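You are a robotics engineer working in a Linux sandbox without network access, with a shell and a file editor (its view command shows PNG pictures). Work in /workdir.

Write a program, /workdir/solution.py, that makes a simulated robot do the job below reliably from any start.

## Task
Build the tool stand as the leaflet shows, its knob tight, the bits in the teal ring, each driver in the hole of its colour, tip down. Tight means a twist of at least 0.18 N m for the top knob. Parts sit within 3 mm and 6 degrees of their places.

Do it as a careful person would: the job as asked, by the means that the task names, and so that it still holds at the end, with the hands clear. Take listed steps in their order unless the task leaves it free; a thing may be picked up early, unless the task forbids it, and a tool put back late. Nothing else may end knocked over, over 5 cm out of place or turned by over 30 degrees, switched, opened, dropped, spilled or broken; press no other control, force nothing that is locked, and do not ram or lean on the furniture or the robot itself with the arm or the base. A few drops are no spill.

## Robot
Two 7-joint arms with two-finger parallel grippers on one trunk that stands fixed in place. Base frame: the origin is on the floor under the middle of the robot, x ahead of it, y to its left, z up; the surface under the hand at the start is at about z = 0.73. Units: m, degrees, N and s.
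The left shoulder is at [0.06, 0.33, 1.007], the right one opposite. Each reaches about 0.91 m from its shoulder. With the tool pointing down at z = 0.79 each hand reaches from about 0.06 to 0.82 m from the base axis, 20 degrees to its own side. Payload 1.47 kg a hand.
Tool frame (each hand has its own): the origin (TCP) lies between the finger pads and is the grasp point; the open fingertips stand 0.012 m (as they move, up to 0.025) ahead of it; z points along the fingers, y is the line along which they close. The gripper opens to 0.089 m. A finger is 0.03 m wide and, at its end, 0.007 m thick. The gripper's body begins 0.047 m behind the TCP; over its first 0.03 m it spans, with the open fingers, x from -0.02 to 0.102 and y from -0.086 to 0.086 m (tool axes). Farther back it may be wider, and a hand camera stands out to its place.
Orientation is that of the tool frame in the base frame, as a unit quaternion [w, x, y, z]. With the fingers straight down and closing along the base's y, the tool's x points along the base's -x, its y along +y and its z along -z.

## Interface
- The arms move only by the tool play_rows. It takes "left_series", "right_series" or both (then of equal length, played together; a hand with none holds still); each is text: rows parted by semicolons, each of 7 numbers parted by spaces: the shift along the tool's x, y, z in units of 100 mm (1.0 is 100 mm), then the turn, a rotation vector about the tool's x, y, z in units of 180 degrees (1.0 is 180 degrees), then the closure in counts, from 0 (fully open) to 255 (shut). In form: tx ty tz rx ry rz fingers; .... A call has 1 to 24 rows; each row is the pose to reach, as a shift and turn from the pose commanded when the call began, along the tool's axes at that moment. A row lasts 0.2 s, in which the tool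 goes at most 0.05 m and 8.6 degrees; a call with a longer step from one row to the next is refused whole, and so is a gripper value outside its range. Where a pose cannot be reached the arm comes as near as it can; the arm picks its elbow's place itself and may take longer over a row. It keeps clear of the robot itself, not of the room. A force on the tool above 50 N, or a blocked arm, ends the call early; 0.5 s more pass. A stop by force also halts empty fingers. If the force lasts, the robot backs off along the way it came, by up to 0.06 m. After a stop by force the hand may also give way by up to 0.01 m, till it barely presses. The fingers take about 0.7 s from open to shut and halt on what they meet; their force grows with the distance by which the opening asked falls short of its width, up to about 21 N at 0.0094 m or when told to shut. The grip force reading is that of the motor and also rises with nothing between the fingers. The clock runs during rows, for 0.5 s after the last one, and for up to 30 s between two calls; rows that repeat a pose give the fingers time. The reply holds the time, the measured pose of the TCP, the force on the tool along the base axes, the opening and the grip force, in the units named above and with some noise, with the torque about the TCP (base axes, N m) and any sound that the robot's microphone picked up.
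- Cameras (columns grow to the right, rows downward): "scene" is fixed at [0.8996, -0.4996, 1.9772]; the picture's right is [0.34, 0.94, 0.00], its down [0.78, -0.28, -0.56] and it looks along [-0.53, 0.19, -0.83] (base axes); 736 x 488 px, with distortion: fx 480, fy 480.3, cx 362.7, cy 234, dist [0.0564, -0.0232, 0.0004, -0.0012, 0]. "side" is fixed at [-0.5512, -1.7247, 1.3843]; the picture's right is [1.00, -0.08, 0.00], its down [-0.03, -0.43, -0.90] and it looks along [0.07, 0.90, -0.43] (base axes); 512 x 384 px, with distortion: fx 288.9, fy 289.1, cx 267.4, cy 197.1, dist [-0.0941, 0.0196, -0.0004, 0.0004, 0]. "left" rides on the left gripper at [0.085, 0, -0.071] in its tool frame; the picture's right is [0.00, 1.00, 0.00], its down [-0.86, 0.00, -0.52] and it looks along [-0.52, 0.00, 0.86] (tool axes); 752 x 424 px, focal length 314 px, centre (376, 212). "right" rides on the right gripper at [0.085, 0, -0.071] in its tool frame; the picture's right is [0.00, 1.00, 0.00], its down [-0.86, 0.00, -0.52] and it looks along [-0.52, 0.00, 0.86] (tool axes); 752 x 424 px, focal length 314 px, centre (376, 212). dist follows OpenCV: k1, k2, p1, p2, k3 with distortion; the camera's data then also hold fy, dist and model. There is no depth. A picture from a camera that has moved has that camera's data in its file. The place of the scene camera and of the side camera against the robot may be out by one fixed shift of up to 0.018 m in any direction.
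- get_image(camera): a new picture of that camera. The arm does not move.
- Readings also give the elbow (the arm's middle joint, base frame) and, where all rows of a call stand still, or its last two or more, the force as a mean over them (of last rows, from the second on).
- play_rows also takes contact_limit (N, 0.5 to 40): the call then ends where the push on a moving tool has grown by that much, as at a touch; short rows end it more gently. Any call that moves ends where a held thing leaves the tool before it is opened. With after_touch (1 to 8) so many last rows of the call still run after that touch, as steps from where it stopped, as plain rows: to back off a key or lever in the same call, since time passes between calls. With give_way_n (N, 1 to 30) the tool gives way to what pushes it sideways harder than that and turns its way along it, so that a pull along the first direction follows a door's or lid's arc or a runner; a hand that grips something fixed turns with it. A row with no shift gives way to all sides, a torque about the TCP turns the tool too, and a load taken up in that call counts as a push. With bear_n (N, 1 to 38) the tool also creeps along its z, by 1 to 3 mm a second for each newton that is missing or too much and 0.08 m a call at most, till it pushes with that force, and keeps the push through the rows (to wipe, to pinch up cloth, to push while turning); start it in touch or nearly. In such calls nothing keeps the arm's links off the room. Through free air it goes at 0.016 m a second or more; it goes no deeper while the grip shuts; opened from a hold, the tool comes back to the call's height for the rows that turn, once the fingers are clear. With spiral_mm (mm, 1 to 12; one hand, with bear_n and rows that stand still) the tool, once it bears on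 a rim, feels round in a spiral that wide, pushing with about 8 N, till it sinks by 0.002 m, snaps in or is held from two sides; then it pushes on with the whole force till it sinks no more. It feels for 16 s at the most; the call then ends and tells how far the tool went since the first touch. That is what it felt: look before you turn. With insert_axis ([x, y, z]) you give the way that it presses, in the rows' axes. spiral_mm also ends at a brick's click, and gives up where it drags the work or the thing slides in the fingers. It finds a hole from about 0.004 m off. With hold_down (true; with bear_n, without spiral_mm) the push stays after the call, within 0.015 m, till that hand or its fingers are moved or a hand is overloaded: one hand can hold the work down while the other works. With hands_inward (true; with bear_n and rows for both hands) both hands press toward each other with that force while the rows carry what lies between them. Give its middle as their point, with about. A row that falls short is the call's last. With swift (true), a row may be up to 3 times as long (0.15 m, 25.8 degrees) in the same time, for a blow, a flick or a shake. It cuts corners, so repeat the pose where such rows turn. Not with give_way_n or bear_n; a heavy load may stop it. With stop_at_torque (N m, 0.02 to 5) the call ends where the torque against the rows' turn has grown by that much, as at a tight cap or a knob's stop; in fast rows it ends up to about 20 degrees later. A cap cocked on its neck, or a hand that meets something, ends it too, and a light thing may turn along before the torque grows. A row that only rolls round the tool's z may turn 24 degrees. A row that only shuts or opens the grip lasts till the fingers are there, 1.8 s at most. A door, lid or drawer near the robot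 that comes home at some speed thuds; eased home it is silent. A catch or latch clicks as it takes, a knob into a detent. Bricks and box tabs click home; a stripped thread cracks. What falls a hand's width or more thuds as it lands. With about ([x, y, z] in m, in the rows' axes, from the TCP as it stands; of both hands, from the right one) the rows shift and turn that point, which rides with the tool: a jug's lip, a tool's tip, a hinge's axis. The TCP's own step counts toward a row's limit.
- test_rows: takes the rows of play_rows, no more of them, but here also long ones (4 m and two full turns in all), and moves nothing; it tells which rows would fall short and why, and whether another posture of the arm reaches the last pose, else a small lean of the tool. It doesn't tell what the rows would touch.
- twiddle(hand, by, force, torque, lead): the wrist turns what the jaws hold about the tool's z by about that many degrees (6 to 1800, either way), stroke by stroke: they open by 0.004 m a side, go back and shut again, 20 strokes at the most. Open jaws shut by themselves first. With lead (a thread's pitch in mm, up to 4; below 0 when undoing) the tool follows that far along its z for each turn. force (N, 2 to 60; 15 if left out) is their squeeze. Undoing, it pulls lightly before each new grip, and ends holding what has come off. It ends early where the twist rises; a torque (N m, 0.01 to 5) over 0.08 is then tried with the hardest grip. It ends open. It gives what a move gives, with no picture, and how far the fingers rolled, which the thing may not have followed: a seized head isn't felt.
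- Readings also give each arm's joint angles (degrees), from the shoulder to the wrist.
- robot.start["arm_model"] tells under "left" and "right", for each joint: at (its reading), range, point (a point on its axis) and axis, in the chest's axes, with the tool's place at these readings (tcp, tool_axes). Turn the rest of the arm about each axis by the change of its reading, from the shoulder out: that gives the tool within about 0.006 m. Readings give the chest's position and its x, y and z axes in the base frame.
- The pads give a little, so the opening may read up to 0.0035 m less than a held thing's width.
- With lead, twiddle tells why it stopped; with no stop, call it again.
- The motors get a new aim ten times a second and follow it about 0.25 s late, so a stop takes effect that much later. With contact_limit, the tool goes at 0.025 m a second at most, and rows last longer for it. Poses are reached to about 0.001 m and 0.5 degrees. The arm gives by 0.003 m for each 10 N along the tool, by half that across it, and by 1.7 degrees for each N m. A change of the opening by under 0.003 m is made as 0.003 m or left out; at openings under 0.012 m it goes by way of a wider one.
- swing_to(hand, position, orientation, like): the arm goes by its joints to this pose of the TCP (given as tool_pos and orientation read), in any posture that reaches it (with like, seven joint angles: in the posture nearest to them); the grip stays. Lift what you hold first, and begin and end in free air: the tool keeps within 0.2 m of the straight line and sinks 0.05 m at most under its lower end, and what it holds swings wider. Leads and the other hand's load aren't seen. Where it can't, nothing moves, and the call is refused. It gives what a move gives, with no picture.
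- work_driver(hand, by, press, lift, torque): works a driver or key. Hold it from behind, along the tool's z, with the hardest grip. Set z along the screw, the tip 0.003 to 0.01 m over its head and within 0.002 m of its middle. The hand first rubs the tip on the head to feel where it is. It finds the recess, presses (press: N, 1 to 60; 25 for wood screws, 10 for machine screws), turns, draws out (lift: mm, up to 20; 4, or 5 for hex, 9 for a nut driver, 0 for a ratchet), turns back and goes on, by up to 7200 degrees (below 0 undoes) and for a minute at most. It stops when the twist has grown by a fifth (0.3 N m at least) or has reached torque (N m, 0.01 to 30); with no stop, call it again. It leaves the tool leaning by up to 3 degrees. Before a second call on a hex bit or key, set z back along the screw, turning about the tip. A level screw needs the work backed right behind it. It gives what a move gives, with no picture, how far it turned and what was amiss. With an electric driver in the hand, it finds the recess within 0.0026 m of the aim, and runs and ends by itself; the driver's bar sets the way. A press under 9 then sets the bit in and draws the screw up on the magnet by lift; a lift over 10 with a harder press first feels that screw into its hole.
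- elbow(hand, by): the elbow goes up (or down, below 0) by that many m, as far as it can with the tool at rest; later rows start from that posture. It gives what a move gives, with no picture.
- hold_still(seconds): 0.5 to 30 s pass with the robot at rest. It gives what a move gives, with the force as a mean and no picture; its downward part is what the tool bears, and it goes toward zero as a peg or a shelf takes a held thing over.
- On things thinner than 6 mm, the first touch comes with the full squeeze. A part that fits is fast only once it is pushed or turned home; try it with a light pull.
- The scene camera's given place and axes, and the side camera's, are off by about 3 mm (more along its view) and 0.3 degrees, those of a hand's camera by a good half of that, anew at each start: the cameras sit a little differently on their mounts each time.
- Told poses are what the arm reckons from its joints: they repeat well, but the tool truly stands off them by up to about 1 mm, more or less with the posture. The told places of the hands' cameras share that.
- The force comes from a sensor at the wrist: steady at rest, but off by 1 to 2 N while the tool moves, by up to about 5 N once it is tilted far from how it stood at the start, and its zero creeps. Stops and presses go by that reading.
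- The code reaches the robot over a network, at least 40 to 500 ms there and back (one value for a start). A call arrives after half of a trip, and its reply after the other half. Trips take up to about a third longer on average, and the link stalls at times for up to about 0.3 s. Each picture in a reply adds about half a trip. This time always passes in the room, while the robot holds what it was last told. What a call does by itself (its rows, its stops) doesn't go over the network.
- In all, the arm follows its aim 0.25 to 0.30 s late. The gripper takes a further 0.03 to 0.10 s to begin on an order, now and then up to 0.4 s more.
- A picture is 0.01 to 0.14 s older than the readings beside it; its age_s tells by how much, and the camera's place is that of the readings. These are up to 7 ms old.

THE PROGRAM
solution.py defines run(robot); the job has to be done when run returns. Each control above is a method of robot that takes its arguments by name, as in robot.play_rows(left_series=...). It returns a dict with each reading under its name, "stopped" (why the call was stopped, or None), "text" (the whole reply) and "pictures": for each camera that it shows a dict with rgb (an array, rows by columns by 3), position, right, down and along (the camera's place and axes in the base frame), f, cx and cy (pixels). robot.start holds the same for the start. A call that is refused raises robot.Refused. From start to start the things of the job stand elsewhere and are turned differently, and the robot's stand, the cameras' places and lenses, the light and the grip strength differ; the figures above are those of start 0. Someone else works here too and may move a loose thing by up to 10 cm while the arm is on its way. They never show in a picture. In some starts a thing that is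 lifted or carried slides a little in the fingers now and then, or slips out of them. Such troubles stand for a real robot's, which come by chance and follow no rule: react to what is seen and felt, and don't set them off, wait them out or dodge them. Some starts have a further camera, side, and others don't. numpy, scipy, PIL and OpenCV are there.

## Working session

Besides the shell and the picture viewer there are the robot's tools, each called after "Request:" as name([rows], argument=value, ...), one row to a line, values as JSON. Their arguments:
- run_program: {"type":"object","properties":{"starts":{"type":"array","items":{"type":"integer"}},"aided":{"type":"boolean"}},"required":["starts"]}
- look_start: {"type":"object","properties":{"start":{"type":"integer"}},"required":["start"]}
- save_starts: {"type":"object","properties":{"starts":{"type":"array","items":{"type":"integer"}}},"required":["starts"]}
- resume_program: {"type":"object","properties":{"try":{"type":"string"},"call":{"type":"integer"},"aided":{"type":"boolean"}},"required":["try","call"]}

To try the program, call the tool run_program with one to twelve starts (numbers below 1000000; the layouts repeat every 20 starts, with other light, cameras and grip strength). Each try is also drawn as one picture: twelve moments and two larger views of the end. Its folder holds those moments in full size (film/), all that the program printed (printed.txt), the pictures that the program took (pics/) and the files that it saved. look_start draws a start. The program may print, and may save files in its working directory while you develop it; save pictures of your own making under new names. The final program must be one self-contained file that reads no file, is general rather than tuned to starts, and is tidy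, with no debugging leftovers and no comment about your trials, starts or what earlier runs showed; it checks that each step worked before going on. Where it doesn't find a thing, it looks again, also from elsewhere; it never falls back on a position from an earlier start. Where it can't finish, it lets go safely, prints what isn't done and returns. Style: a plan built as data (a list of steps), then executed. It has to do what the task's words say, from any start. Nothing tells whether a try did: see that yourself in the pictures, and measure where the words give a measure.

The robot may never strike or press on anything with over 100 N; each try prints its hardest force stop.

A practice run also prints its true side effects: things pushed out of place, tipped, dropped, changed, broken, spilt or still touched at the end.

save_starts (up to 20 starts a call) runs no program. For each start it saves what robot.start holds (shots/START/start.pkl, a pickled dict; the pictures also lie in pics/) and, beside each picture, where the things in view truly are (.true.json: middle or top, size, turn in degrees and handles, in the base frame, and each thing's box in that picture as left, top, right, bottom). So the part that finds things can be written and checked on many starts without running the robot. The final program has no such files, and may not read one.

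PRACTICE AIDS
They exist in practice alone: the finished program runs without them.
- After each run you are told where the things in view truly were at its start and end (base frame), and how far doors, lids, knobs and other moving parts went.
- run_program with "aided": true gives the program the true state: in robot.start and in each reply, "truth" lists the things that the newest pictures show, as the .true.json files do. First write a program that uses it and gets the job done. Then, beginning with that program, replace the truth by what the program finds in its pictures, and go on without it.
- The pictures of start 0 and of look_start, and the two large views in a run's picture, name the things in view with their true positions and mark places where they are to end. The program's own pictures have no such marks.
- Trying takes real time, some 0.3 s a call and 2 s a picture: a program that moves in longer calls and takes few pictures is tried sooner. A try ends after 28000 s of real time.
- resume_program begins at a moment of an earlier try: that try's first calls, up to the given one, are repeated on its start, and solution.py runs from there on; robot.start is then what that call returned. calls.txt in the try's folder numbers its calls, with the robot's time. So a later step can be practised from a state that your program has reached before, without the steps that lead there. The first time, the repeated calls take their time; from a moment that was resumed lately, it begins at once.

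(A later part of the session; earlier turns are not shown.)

```bash
cd /workdir && sed -n 1,330p src/f_bench.py
```

```text
# ---------------------------------------------------------------- room to move

class Relief:
    """All that stands on the ground. What stays above its heights can come and go straight up."""
    CELL, CORNER, SIZE = 2 * MM, np.array([0.0, -0.8]), (500, 800)

    def __init__(self, bodies, ground=TABLE):
        self.ground, self.solids, self.widened = np.full(self.SIZE, ground, np.float32), [], {}
        for body in bodies:
            for (normals, offsets), corners in zip(body.shape.solids, body.shape.corners):
                normals = normals @ body.pose[:3, :3].T
                scale = np.where(normals[:, 2] > 0.95, 10, 1)
                self.solids.append((carry(body.pose, corners), normals.T * scale, (offsets + normals @ body.pose[:3, 3]) * scale))
        self.solids.sort(key=lambda solid: solid[0][:, 2].max())
        self.bounds = np.reshape([(corners.min(0), corners.max(0)) for corners, _, _ in self.solids], (-1, 2, 3))
        heights = np.zeros(self.SIZE, np.float32)
        for corners, _, _ in self.solids:
            cv2.fillConvexPoly(heights, cv2.convexHull(np.int32(np.c_[self.cells(corners)[::-1]])), float(corners[:, 2].max()))
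        self.heights = np.maximum(heights, self.ground)

    def cells(self, points):
        index = np.clip(np.round((points[..., :2] - self.CORNER) / self.CELL).astype(int), 0, np.array(self.SIZE) - 1)
        return index[..., 0], index[..., 1]

    def under(self, points, margin=0.0):
        """The height of the tallest thing within a margin of each point."""
        count = round(margin / self.CELL)
        if count not in self.widened:
            disc = cv2.getStructuringElement(cv2.MORPH_ELLIPSE, (2 * count + 1,) * 2)
            self.widened[count] = cv2.dilate(self.heights, disc)
        return self.widened[count][self.cells(points)]

    def with_stray(self, kind):
        """Makes room for a bit or driver that may stand or lean anywhere."""
        length = kind.height * MM
        spread = cv2.dilate(self.heights, np.ones((1 + int(length / 2 / self.CELL),) * 2))
        self.heights, self.widened = np.maximum(self.heights, np.minimum(spread + 0.8 * length, TABLE + 0.2)), {}
        return self

    def room(self, points):
        """How far the bare table reaches round each point."""
        bare = np.uint8(self.heights < TABLE + MM)
        return cv2.distanceTransform(bare, cv2.DIST_L2, 5)[self.cells(points)] * self.CELL

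    def shortfall(self, points, margin=0.0):
        """How far these points must rise to clear all that stands within a margin of them."""
        return float(np.max(self.under(points, margin) - points[:, 2]))

    def clearance(self, points, limit=0.024):
        """How near these points come to anything, up to a limit; height over a level face counts tenfold."""
        points = points[self.under(points, limit) + limit / 10 > points[:, 2]]
        if len(points):
            limit = min(limit, 10 * np.min(points[:, 2] - self.ground[self.cells(points)]))
            lows, highs = self.bounds[:, 0] - limit, self.bounds[:, 1] + limit
            for k in np.flatnonzero(np.all((lows < points.max(0)) & (highs > points.min(0)), 1)):
                if limit > 0:
                    near, (_, normals, offsets) = points[np.all((points > lows[k]) & (points < highs[k]), 1)], self.solids[k]
                    limit = (near @ normals - offsets).max(1).min(initial=limit)
        return limit

    def crowding(self, points):
        """0 with room all round, more where it is tight, infinite where the points would touch."""
        clearance = self.clearance(points)
        return 0.024 / max(clearance, MM) - 1 if clearance > 0 else np.inf

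    def way_out(self, points, directions, least=0.0):
        """The shortest shift in one of these directions after which the points can go straight up, or None."""
        for distance in np.arange(4 * MM, 0.12, 4 * MM):
            directions = [way for way in directions if self.clearance(points + distance * way, MM) > 0]
            for way in directions:
                if distance >= least and self.shortfall(points + distance * way) < 0:
                    return distance * way
        return None


def ground_round(post, leaflet):
    """The heights of the table, of the things beside the mat, and of the leaflet, which leans back from its foot."""
    x, y = (Relief.CORNER[k] + Relief.CELL * np.arange(Relief.SIZE[k]) for k in (0, 1))
    beside = np.select([np.abs(y - post[1]) > 0.52, np.abs(y - post[1]) > 0.40], [0.105, 0.035])
    foot = leaflet[0, 3] + leaflet[0, 1] / leaflet[1, 1] * np.clip(y - leaflet[1, 3], -0.21, 0.21) - 5 * MM
    return TABLE + np.maximum(beside, np.clip(np.tan(np.radians(LEAFLET_SLOPE)) * (x[:, None] - foot), 0, 0.3))


def within_a_row(a, b):
    step = step_between(a, b)
    return np.linalg.norm(step[:3]) < 0.036 and np.degrees(np.linalg.norm(step[3:])) < 8.1


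def route(arm, start, end, wound, relief, points):
    """Poses from start to end: straight up, over whatever is or may come in the way, straight down."""
    def clear_height(pose):
        placed = carry(pose, points)
        return pose[2, 3] + max(0, relief.shortfall(placed, 12 * MM) + 0.012, TABLE + 0.04 - placed[:, 2].min())

    way = [start] + between(start, end, arm.sweep(start, end, wound), stride=0.01, twist=4)
    needed = np.array([clear_height(pose) for pose in way])
    needed = np.maximum(needed, np.maximum(np.r_[needed[1:], 0], np.r_[0, needed[:-1]]))
    heights = np.minimum(np.maximum.accumulate(needed), np.maximum.accumulate(needed[::-1])[::-1])
    for order in (slice(None), slice(None, None, -1)):
        slope = 0.02 * np.arange(len(way))
        heights[order] = np.maximum.accumulate(heights[order] + slope) - slope
    way = [raised(pose, height - pose[2, 3]) for pose, height in zip(way, heights)]
    poses = [start]
    for pose, following in zip(way, way[1:] + [None]):
        if len(poses) == 1 or following is None or not within_a_row(poses[-1], following):
            poses += between(poses[-1], pose)
    return poses[1:] + between(poses[-1], end)


# ---------------------------------------------------------------- the bench and what is on it

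LOOSE_PARTS = {"well disc": WELL_DISC, "colour disc": COLOUR_DISC, "teal ring": BIT_RING,
               "spacer tube": SPACER, "knob": KNOB}
MAT = (-0.205, 0.11), (-0.30, 0.30)
RESTING = (3, 3, 0.5, 0.05, 0.05, 2)
FIXED = (2, 2, 0.5, 0.05, 0.05, 0.3)
ANYHOW = (4, 4, 4, 8, 8, 8)


@dataclass(eq=False)
class Part(Body):
    """Its state is one of fixed, loose, racked, held, lost and placed; a lost part keeps the pose that it had last.

    slot is a rod's place in the rack; misses holds the places where the part seemed to be and was not.
    """
    name: str = ""
    kind: Kind = None
    state: str = "lost"
    slot: np.ndarray = None
    colour: str = None
    misses: list = field(default_factory=list)

    @property
    def middle(self):
        return carry(self.pose, (0, 0, self.kind.height / 2 * MM))

    @property
    def points(self):
        return carry(self.pose, self.shape.points)

    def unmissed(self, places):
        """Whether the part may be at these places, for all that has been tried."""
        reach = (0.3 * self.kind.height if self.kind.is_rod else 15) * MM
        return sum((np.linalg.norm(places - miss, axis=-1) < reach for miss in self.misses), np.zeros(places.shape[:-1])) < 2


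def new_part(name, kind, state="lost", slot=None):
    return Part(kind.shape, None, name, kind, state, slot)


class Bench:
    """The arms, and where everything is as far as they have seen."""

    def __init__(self, robot):
        self.robot = robot
        self.arms = [Arm(robot, side) for side in ("left", "right")]
        self.base, self.rack, self.leaflet = new_part("base", BASE), new_part("rack", RACK), new_part("leaflet", LEAFLET)
        parts = [self.base, self.rack] + [new_part(name, kind) for name, kind in LOOSE_PARTS.items()]
        for word, kind, places in (("bit", BIT, RACK_BITS), ("driver", DRIVER, RACK_DRIVERS)):
            parts += [new_part(f"{word} {k + 1}", kind, "racked", shift(*np.array([*place, RACK_FLOOR]) * MM))
                      for k, place in enumerate(places)]
        self.parts = {part.name: part for part in parts}
        self.ground, self.hole_colours, self.record = TABLE, None, None

    @property
    def post(self):
        return None if self.base.pose is None else self.base.pose[:3, 3]

    def in_state(self, *states):
        return [part for part in self.parts.values() if part.state in states and part.pose is not None]

    def bodies(self, *left_out):
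        return [part for part in self.in_state("fixed", "loose", "racked", "placed") if part not in left_out]

    def loads(self):
        return [Body(arm.load.shape, arm.pose @ arm.hold) for arm in self.arms if arm.load is not None]

    def fill_rack(self):
        for part in self.parts.values():
            if part.state == "racked":
                part.pose = self.rack.pose @ part.slot

    def relief(self, *left_out):
        return Relief(self.bodies(*left_out), self.ground)

    def airspace(self):
        """The relief with room for the rods whose places are not known."""
        relief = self.relief()
        for kind in {part.kind for part in self.in_state("lost") if part.kind.is_rod}:
            relief.with_stray(kind)
        return relief

    # ------------------------------------------------------------ moving about

    def other(self, arm):
        return self.arms[arm is self.arms[0]]

    def make_way(self, arm):
        if not self.resting(self.other(arm)):
            self.rest(self.other(arm))
        if arm.askew > 50 and arm.load is None:
            self.rest(arm)

    def travel(self, arm, end, opening=None):
        """Goes to a pose with the other arm out of the way."""
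        self.make_way(arm)
        self.fly(arm, end, opening)

    def way_to(self, arm, end, opening=None):
        return route(arm, arm.pose, end, arm.wound, self.airspace(), arm.outline(opening or arm.opening))

    def fly(self, arm, end, opening=None):
        """The fingers open or close on the way only once the hand is clear of what it was near."""
        poses = self.way_to(arm, end, opening)
        if opening is not None:
            if self.airspace().shortfall(carry(arm.pose, hand_points(opening)), 6 * MM) > 0:
                arm.follow(poses[:np.argmax([pose[2, 3] for pose in poses]) + 1])
                poses = self.way_to(arm, end, opening)
            arm.set_opening(opening)
        stop = arm.follow(poses)
        if stop:
            raise Mishap(f"the {arm.side} arm stopped on its way: {stop}")

    def back_out(self, arm):
        """Takes a hand and its load from under whatever is above them."""
        start = raised(arm.pose, 3 * MM)
        directions = [Z, *unit(np.c_[polar(1, np.arange(0, 360, 20)), np.full(18, 0.25)])]
        way = self.relief().way_out(carry(start, arm.outline()), directions)
        log("back out", None if way is None else way / MM)
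        if way is not None and way[:2].any():
            arm.move(start, shift(*way) @ start, stride=4 * MM, contact_limit=5)

    def resting(self, arm):
        return distance_between(arm.pose, arm.rest_pose) < 0.02

    def rest(self, arm):
        try:
            self.fly(arm, arm.rest_pose)
        except Mishap:
            arm.move(raised(arm.pose, max(0, 1.0 - arm.pose[2, 3])))
        if arm.askew > 15 or not self.resting(arm):
            arm.swing(arm.rest_pose)

    # ------------------------------------------------------------ looking

    def look(self, arm):
        return arm.look().balance(self.post)

    def nearest_arms(self, place):
        empty = [arm for arm in self.arms if arm.load is None]
        return sorted(empty, key=lambda arm: np.linalg.norm(arm.shoulder - place) + 0.15 * self.resting(arm))

    def views_of(self, place, height, arms, swings=(25, 75, 130)):
        """Pictures of a place from this height above it, taken from one side after another."""
        for arm, swing in itertools.product(arms, swings):
            heading = arm.bearing(shift(*place) @ DOWN) + arm.sense * swing
            pose = tool_at(place + [*polar(-0.3 * height + 0.025, heading), height], heading, 0)
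            pose = raised(pose, max(0, self.airspace().shortfall(carry(pose, hand_points(FULL_OPENING)), 12 * MM) + 0.012))
            if arm.strain(pose) < np.inf:
                self.travel(arm, pose, FULL_OPENING)
                yield self.look(arm)

    def overviews(self):
        """Pictures of the whole mat, the most useful first."""
        left, right = self.arms
        for arm, x, y, z, heading, tilt in [
                (left, -0.10, 0.13, 1.00, 5, 15), (right, -0.10, -0.19, 1.00, -5, 15),
                (right, 0.0, -0.33, 0.98, -25, 5), (left, -0.03, 0.06, 0.98, -10, 5),
                (left, -0.02, 0.28, 0.97, 30, 10), (left, -0.17, 0.2, 0.97, 20, 20),
                (right, -0.17, -0.08, 0.97, 0, 20), (right, -0.05, -0.10, 0.99, -40, 0)]:
            pose = tool_at((self.post[0] + x, self.post[1] + y, z), heading, tilt)
            if arm.winding(pose, 0) < 12:
                pose = tool_at(pose[:3, 3], arm.bearing(pose) + 20 * arm.sense, tilt)
            if arm.strain(pose) < np.inf:
                self.travel(arm, pose, FULL_OPENING)
                yield self.look(arm)

    def choose_views(self, targets, aims, count, relief, others):
        """Arms and poses that show these points, each as near as there is room and where it adds most to the others."""
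        hand, options, chosen = hand_points(FULL_OPENING), [], []
        for aim, heading, tilt in itertools.product(aims, range(0, 360, 20), (5, -15, -32)):
            for distance in (0.13, 0.16, 0.19, 0.22, 0.26, 0.3):
                pose = tool_at(aim, heading, tilt) @ shift(*-CAMERA_MOUNT[:3, 3] - distance * carry(turn(Y, -20), Z))
                arms = [arm for arm in self.arms if arm.strain(pose) < 6]
                if arms and relief.shortfall(carry(pose, hand), 12 * MM) < -0.02:
                    view = arms[0].view_at(pose)
                    worth = view.shows(targets, others) / np.linalg.norm(view.eye - targets, axis=1)
                    worth *= 0.5 + np.linalg.norm(unit(view.eye - aim)[:2])
                    options += [(arm, pose, unit(view.eye - targets), worth / (1 + arm.strain(pose) / 10)) for arm in arms]
                    break
        while options and len(chosen) < count:
            options.sort(key=lambda option: option[3].sum() * (0.9 if self.resting(option[0]) else 1))
            arm, pose, sights, seen = options.pop()
            chosen.append((arm, pose))
            for _, _, other_sights, worth in options:
                worth *= np.where(seen > 0, np.clip(np.linalg.norm(other_sights - sights, axis=1), 0.1, 0.6), 1)
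        return chosen

    def visit(self, views):
        """The pictures from those of these views that can be reached, by their place in the list."""
        order = [(self.resting(arm), arm.side, arm.winding(pose), k) for k, (arm, pose) in enumerate(views)]
        pictures = {}
        for *_, k in sorted(order):
            arm, pose = views[k]
            self.make_way(arm)
            if arm.can_follow(self.way_to(arm, pose, FULL_OPENING)):
                self.fly(arm, pose, FULL_OPENING)
                pictures[k] = self.look(arm)
        return pictures

    def close_ups(self, part, pose, count):
        """Pictures from several sides of a part that is thought to have this pose."""
        others, state = self.bodies(part), part.state
        part.pose, part.state = pose, "loose"
        targets = carry(pose, np.outer(np.linspace(0, part.kind.height, 9) * MM, Z))
        targets[:, 2] = np.maximum(targets[:, 2], TABLE + 2 * MM)
        try:
            return list(self.visit(self.choose_views(targets, [part.middle], count, self.airspace().with_stray(BIT), others)).values())
        finally:
            part.state = state

    # ------------------------------------------------------------ keeping track of things

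    def track(self, parts, pictures, doubt, enough=0.5):
        """Moves these parts, as one, to where the pictures show them; tells whether they do."""
        found = fit_about(shift(*parts[0].middle), parts, pictures, doubt, self.bodies(*parts) + self.loads())
        clear = found.support > enough and found.points > 8
        for part in parts * clear:
```

```bash
cd /workdir && sed -n 330,600p src/f_bench.py
```

```text
        for part in parts * clear:
            part.pose = found.pose @ part.pose
        return clear

    def track_rack(self, picture):
        self.track([self.rack], [picture], FIXED)
        self.fill_rack()

    def track_stand(self, pictures):
        """The stand is loose on the mat; the bits and drivers in it go along without being fitted."""
        before, placed = self.base.pose, self.in_state("placed")
        seen = self.track([self.base] + [part for part in placed if not part.kind.is_rod], pictures, RESTING, 0.45)
        for part in placed:
            if part.kind.is_rod:
                part.pose = self.base.pose @ inverse(before) @ part.pose
        return seen

    def measure_stand(self, arm):
        """Finds the stand from close by, in this arm's own reckoning."""
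        pictures = list(self.views_of(self.post, 0.175, [arm], (15, 70)))
        if self.track_stand(pictures):
            return
        stand = [self.base] + self.in_state("placed")
        group, shifts = Group(stand, self.base.pose), grid((0, 0), (-0.12, 0.12), (-0.12, 0.12), 2 * MM) - TABLE * Z
        pose = shift(*shifts[sum(picture.rate(group, self.base.pose, shifts) for picture in pictures).argmax()]) @ self.base.pose
        pose = max((pose @ turn(Z, degrees) for degrees in range(-40, 41, 2)),
                   key=lambda turned: sum(picture.rate(group, turned, np.zeros((1, 3)))[0] for picture in pictures))
        for part, member in zip(stand, group.members):
            part.pose = pose @ member.pose
        if not self.track_stand(pictures):
            raise Mishap("the stand is not clearly seen")

    def read_colours(self, spots, pictures):
        """Names eight colours; each of the spots gives the points of its colour for a picture."""
        samples = [[] for _ in spots]
        for picture in pictures:
            for found, place in zip(samples, spots):
                points = place(picture)
                points = points[picture.shows(points, self.bodies())]
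                found += list(picture.colours(points)) if len(points) else []
            if all(len(found) >= 12 for found in samples):
                log("colours", name_colours([np.median(found, 0) for found in samples]))
                return name_colours([np.median(found, 0) for found in samples])
        raise Mishap("not all colours can be seen")


# ---------------------------------------------------------------- finding the parts

def judge(kind, pose, pictures, doubt, others):
    """Fits a thing from this pose; the support of the result also counts its colour."""
    pose = fit(kind.shape, pose, pictures, doubt, others, reaches=(3, 1.5), turning=False).pose
    if kind.keyed:
        pose = best_turn(kind.shape, pose, pictures, others)
    found = fit(kind.shape, pose, pictures, doubt, others, reaches=(3, 2, 1, 1))
    match = max(tint(kind, carry(found.pose, kind.shape.spots), picture) for picture in pictures)
    return Fit(found.pose, found.support * (0.5 + 0.5 * match) * min(1, found.points / 50), found.points)


def spot(bench, part, picture, places, rests, state):
    """Looks for a thing that stands at one of these places of the table in one of these rests."""
    kind, others, best = part.kind, bench.bodies(part), Fit(None, 0.62)
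    for other in others:
        if other.kind is not RACK and other.slot is None and kind is not LEAFLET:
            places = places[np.linalg.norm(places - other.pose[:3, 3], axis=1) > 0.8 * (other.kind.radius + kind.radius) * MM]
    suspects = [found for rest in rests for found in search(kind, [rest], np.zeros(len(places), int), places, picture)]
    for _, pose in sorted(suspects, key=lambda suspect: -suspect[0])[:3]:
        doubt = (4, 4, 4, 3, 0.1, 2) if kind is LEAFLET else (4, 4, 0.5, 0.1, 0.1, 4)
        best = max(best, judge(kind, pose, [picture], doubt, others), key=lambda found: found.support)
    log("spot", part.name, round(best.support, 2), None if best.pose is None else (best.pose[:3, 3] / MM, round(yaw_of(best.pose))))
    if best.pose is not None:
        part.pose, part.state = best.pose, state


def find_fixtures(bench):
    """Measures how the cameras sit on the hands, and finds the base and the rack."""
    shots = {arm: [arm.first_shot] for arm in bench.arms}
    places = grid((0, 0), (0.25, 0.75), (-0.45, 0.35), 3 * MM)
    for arm in bench.arms:
        arm.set_opening(FULL_OPENING)
        arm.move(raised(arm.pose, max(0, 1.04 - arm.pose[2, 3])))
        arm.swing(tool_at((0.36, 0.3 * arm.sense, 1.05), 15 * arm.sense))
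    for x, y, tilt, spread in ((0.38, 0.2, 12, 0), (0.30, 0.15, 15, 16), (0.46, 0.15, 5, 40)):
        pictures = []
        for arm in bench.arms:
            arm.move(tool_at((x, y * arm.sense, 1.03), 0, tilt))
            shots[arm].append(arm.shoot())
            arm.mount = measure_mount(shots[arm])
            pictures.append(Picture(shots[arm][-1], arm.mount, arm.opening).balance((0.5, 0.0)))
        for fixture, picture in itertools.product((bench.base, bench.rack), pictures[::-1]):
            if fixture.pose is None:
                spot(bench, fixture, picture, places, [turn(Z, yaw) for yaw in range(-spread, spread + 1, 8)], "fixed")
        if bench.base.pose is not None and bench.rack.pose is not None:
            return bench.fill_rack()
    raise Mishap("the base or the rack was not found")


def find_leaflet(bench):
    """The leaflet stands behind the mat; unless it is seen, the hands keep to the mat."""
    places = grid(bench.post, (0.1, 0.26), (-0.15, 0.15), 3 * MM)
    rests = [turn(Z, yaw) @ turn(Y, -LEAFLET_SLOPE) for yaw in range(-28, 29, 4)]
    bench.ground = ground_round(bench.post, shift(*bench.post + MAT[0][1] * X))
    for arm, x, y in zip(bench.arms[::-1] * 2, (-0.08, -0.08, -0.13, -0.13), (-0.08, 0.0, -0.16, 0.08)):
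        bench.travel(arm, tool_at(bench.post + (x, y, 0.25), 0, -15), FULL_OPENING)
        spot(bench, bench.leaflet, bench.look(arm), places, rests, "fixed")
        if bench.leaflet.pose is not None:
            bench.ground = ground_round(bench.post, bench.leaflet.pose)
            return


def find_loose(bench):
    """Looks from one place after another until all the loose parts are found."""
    wanted, places = [bench.parts[name] for name in LOOSE_PARTS], grid(bench.post, (-0.25, 0.2), (-0.40, 0.40), 3 * MM)
    for picture in bench.overviews():
        for part in wanted:
            if part.pose is None:
                spot(bench, part, picture, places, [np.eye(4)], "loose")
        if all(part.pose is not None for part in wanted):
            return


def rests_of(kind):
    """Families of ways in which a part may lie: on either end, level or propped up, or on its side."""
    propped = [np.eye(4)] + [turn(np.r_[polar(1, toward), 0], lean) for lean in (8, 16, 26) for toward in range(0, 360, 30)]
    families = [[rest @ turn(Y, lean) for rest in propped] for lean in (0, 180)]
    families += [[turn(Z, yaw) @ turn(Y, 90)] for yaw in range(0, 360, 20) if 90 in kind.leans]
    return [[rest @ shift(z=-kind.height / 2 * MM) for rest in family] for family in families]


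def suspects_of(bench, part, pictures, places):
    """The fits to these pictures of a part that lies anyhow at one of these places or hangs on the post, the best first."""
    kind, others = part.kind, bench.bodies(part)
    ground, on_post = Relief(others).under, bench.post + np.outer(np.arange(BASE_TOP, STUD_TOP, 2) * MM, Z)
    trials = [(rests, *settle(kind, rests, places, ground)) for rests in rests_of(kind)]
    trials.append(([np.eye(4)], np.zeros(len(on_post), int), on_post))
    suspects = [found for trial in trials for picture in pictures for found in search(kind, *trial, picture)[:2]]
    fits = [judge(kind, pose, pictures, ANYHOW, others) for _, pose in sorted(suspects, key=lambda suspect: -suspect[0])[:10]]
    return sorted(fits, key=lambda found: -found.support)


def come_to_rest(part, pose, relief):
    """Notes where a part lies, made level and set on the ground where it nearly is."""
    part.pose, part.state = pose, "loose"
    lean = lean_of(pose)
    if min(lean, 180 - lean) < 4:
        level = turn(unit(np.cross(pose[:3, 2], Z)), wrapped(lean, 180))
        part.pose = shift(*part.middle) @ level @ shift(*-part.middle) @ pose
    below = relief.under(part.points) - part.points[:, 2]
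    sunk = below[below < 4 * MM].max(initial=-np.inf)
    part.pose = raised(part.pose, sunk if sunk > -3 * MM else 0)


def find_moved(bench, part):
    """Looks round the place where a loose part was last, then all over the bench, and checks each suspect from close by."""
    near = [] if part.pose is None else [np.r_[part.middle[:2], TABLE]]
    pictures = (picture for place in near for picture in bench.views_of(place, 0.22, bench.nearest_arms(place)[:1]))
    for picture in itertools.chain(pictures, bench.overviews()):
        for suspect in suspects_of(bench, part, [picture], grid(bench.post, (-0.25, 0.22), (-0.42, 0.42), 3 * MM))[:2]:
            middle = carry(suspect.pose, (0, 0, part.kind.height / 2 * MM))
            log("suspect", round(suspect.support, 2), middle / MM, suspect.pose[:3, 2])
            if suspect.support > 0.45 and part.unmissed(middle):
                close_ups = bench.close_ups(part, suspect.pose, 3)
                for found in suspects_of(bench, part, close_ups, grid(middle, (-0.04, 0.04), (-0.04, 0.04), 2 * MM))[:1]:
                    log("found", round(found.support, 2), carry(found.pose, (0, 0, part.kind.height / 2 * MM)) / MM, found.pose[:3, 2])
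                    if found.support > 0.5:
                        return come_to_rest(part, found.pose, bench.relief(part))
                part.misses += [middle] * 2
    part.misses.clear()
    raise Mishap(f"the {part.name} is nowhere to be seen")


@dataclass
class Record:
    """Pictures of the bench, with the views that they were taken from and the poses that the rods had."""
    views: list
    pictures: dict
    poses: dict


def record_bench(bench, kind):
    """Takes the pictures against which a rod of this kind will show if it falls."""
    middle = (bench.post + bench.rack.pose[:3, 3]) / 2
    targets = np.r_[grid(middle, (-0.1, 0.13), (-0.2, 0.2), 0.016), grid(middle, (-0.22, 0.2), (-0.3, 0.4), 0.035)]
    rim = np.c_[polar(0.052, np.arange(0, 360, 12)), np.zeros(30)]
    targets = np.concatenate([targets + 4 * MM * Z] + [bench.post + rim * scale + height * Z for scale, height in
                                                       ((1, 0.03), (1, 0.085), (0.6, 0.085), (0.6, 0.11))])
    aims = [bench.post + 0.05 * Z, middle, bench.rack.pose[:3, 3] + 0.03 * X]
    views = bench.choose_views(targets, aims, 8, bench.relief().with_stray(kind), bench.bodies())
    bench.record = Record(views, bench.visit(views), {part: part.pose for part in bench.bodies() if part.kind.is_rod})


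def changes_for(bench, part):
    record, pictures = bench.record, bench.visit(bench.record.views)
    moved = [Body(rod.shape, pose) for rod, before in record.poses.items()
             if rod.state == "lost" or distance_between(before, rod.pose) > 0.01
             for pose in [before] + [rod.pose] * (rod.state != "lost")]
    log("CHANGES", part.name, {k: picture.number for k, picture in pictures.items()}, {k: picture.number for k, picture in record.pictures.items()})
    return [Changes(picture, record.pictures[k], bench.bodies(), moved, part) for k, picture in pictures.items() if k in record.pictures]


def empty_holes(bench, kind):
    """The poses of a bit or driver in those holes of the rack and the stand that have none."""
    host, places, height = ("teal ring", BIT_HOLES, BIT_SEAT) if kind is BIT else ("colour disc", DRIVER_HOLES, DRIVER_SEAT)
    holes = [bench.parts[host].pose @ shift(*np.array([*place, height]) * MM) for place in places]
    holes += [bench.rack.pose @ part.slot for part in bench.parts.values() if part.kind is kind]
    return [hole for hole in holes if all(distance_between(hole, part.pose) > 5 * MM for part in bench.bodies())]


def look_closer(bench, part, suspect):
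    """Checks a rod's suspected pose from close by; tells whether it is there, and if so notes how it lies."""
    kind, relief, pictures = part.kind, bench.relief(), bench.close_ups(part, suspect, 4 if part.kind is BIT else 3)
    middle = carry(suspect, (0, 0, np.mean(kind.stout) * MM))
    log("CLOSER", part.name, [picture.number for picture in pictures], middle.round(4).tolist(), suspect[:3, 2].round(3).tolist())
    floor = TABLE if relief.under(middle) > middle[2] + 0.01 else relief.under(middle)
    found = fit_rod(kind, middle, suspect[:3, 2], pictures, bench.bodies(), floor, empty_holes(bench, kind)) if pictures else Fit(None)
    if found.support > 0.28:
        come_to_rest(part, found.pose, relief)
        log("found", round(found.support, 2), part.middle / MM, part.pose[:3, 2])
    else:
        part.misses += [middle] * 2
    return part.state != "lost"


def find_fallen(bench, part):
    """Looks for a bit or driver where it may have stayed, then by what has changed on the bench."""
    def allowed(points):
        return part.unmissed(points) & np.all(np.abs(points[..., :2] - bench.post[:2] + (0.08, 0)) < (0.28, 0.5), -1)

    def there(suspect):
        return allowed(carry(suspect, (0, 0, stout * MM))) and look_closer(bench, part, suspect)

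    relief, stout = Relief(bench.bodies()), np.mean(part.kind.stout)
    below = [hole for hole in empty_holes(bench, part.kind) if np.linalg.norm((hole - part.pose)[:2, 3]) < 8 * MM]
    if any(map(there, below or [part.pose] * (relief.shortfall(part.points) > -8 * MM))):
        return
    views = changes_for(bench, part)
    for _ in range(4):
        merit, middle, axis = search_rod(part.kind, views, lambda points: relief.under(points, 2 * MM), allowed)
        log("suspect", round(merit, 2), None if middle is None else (middle / MM).round(), axis)
        if merit < 0.8 and there(bench.rack.pose @ part.slot) or merit > 0.2 and there(pose_along(middle, axis, stout)):
            return
    part.misses.clear()
    raise Mishap(f"the {part.name} is nowhere to be seen")


def find_again(bench, part):
    """Finds a lost part. A rod that stands upright in the rack counts as racked, in whichever slot."""
    if not part.kind.is_rod:
        return find_moved(bench, part)
    find_fallen(bench, part)
    for other in bench.parts.values():
        if other.kind is part.kind and distance_between(bench.rack.pose @ other.slot, part.pose) < 2.5 * MM and lean_of(part.pose) < 4:
            part.slot, other.slot, part.state = other.slot, part.slot, "racked"
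            return bench.fill_rack()
```

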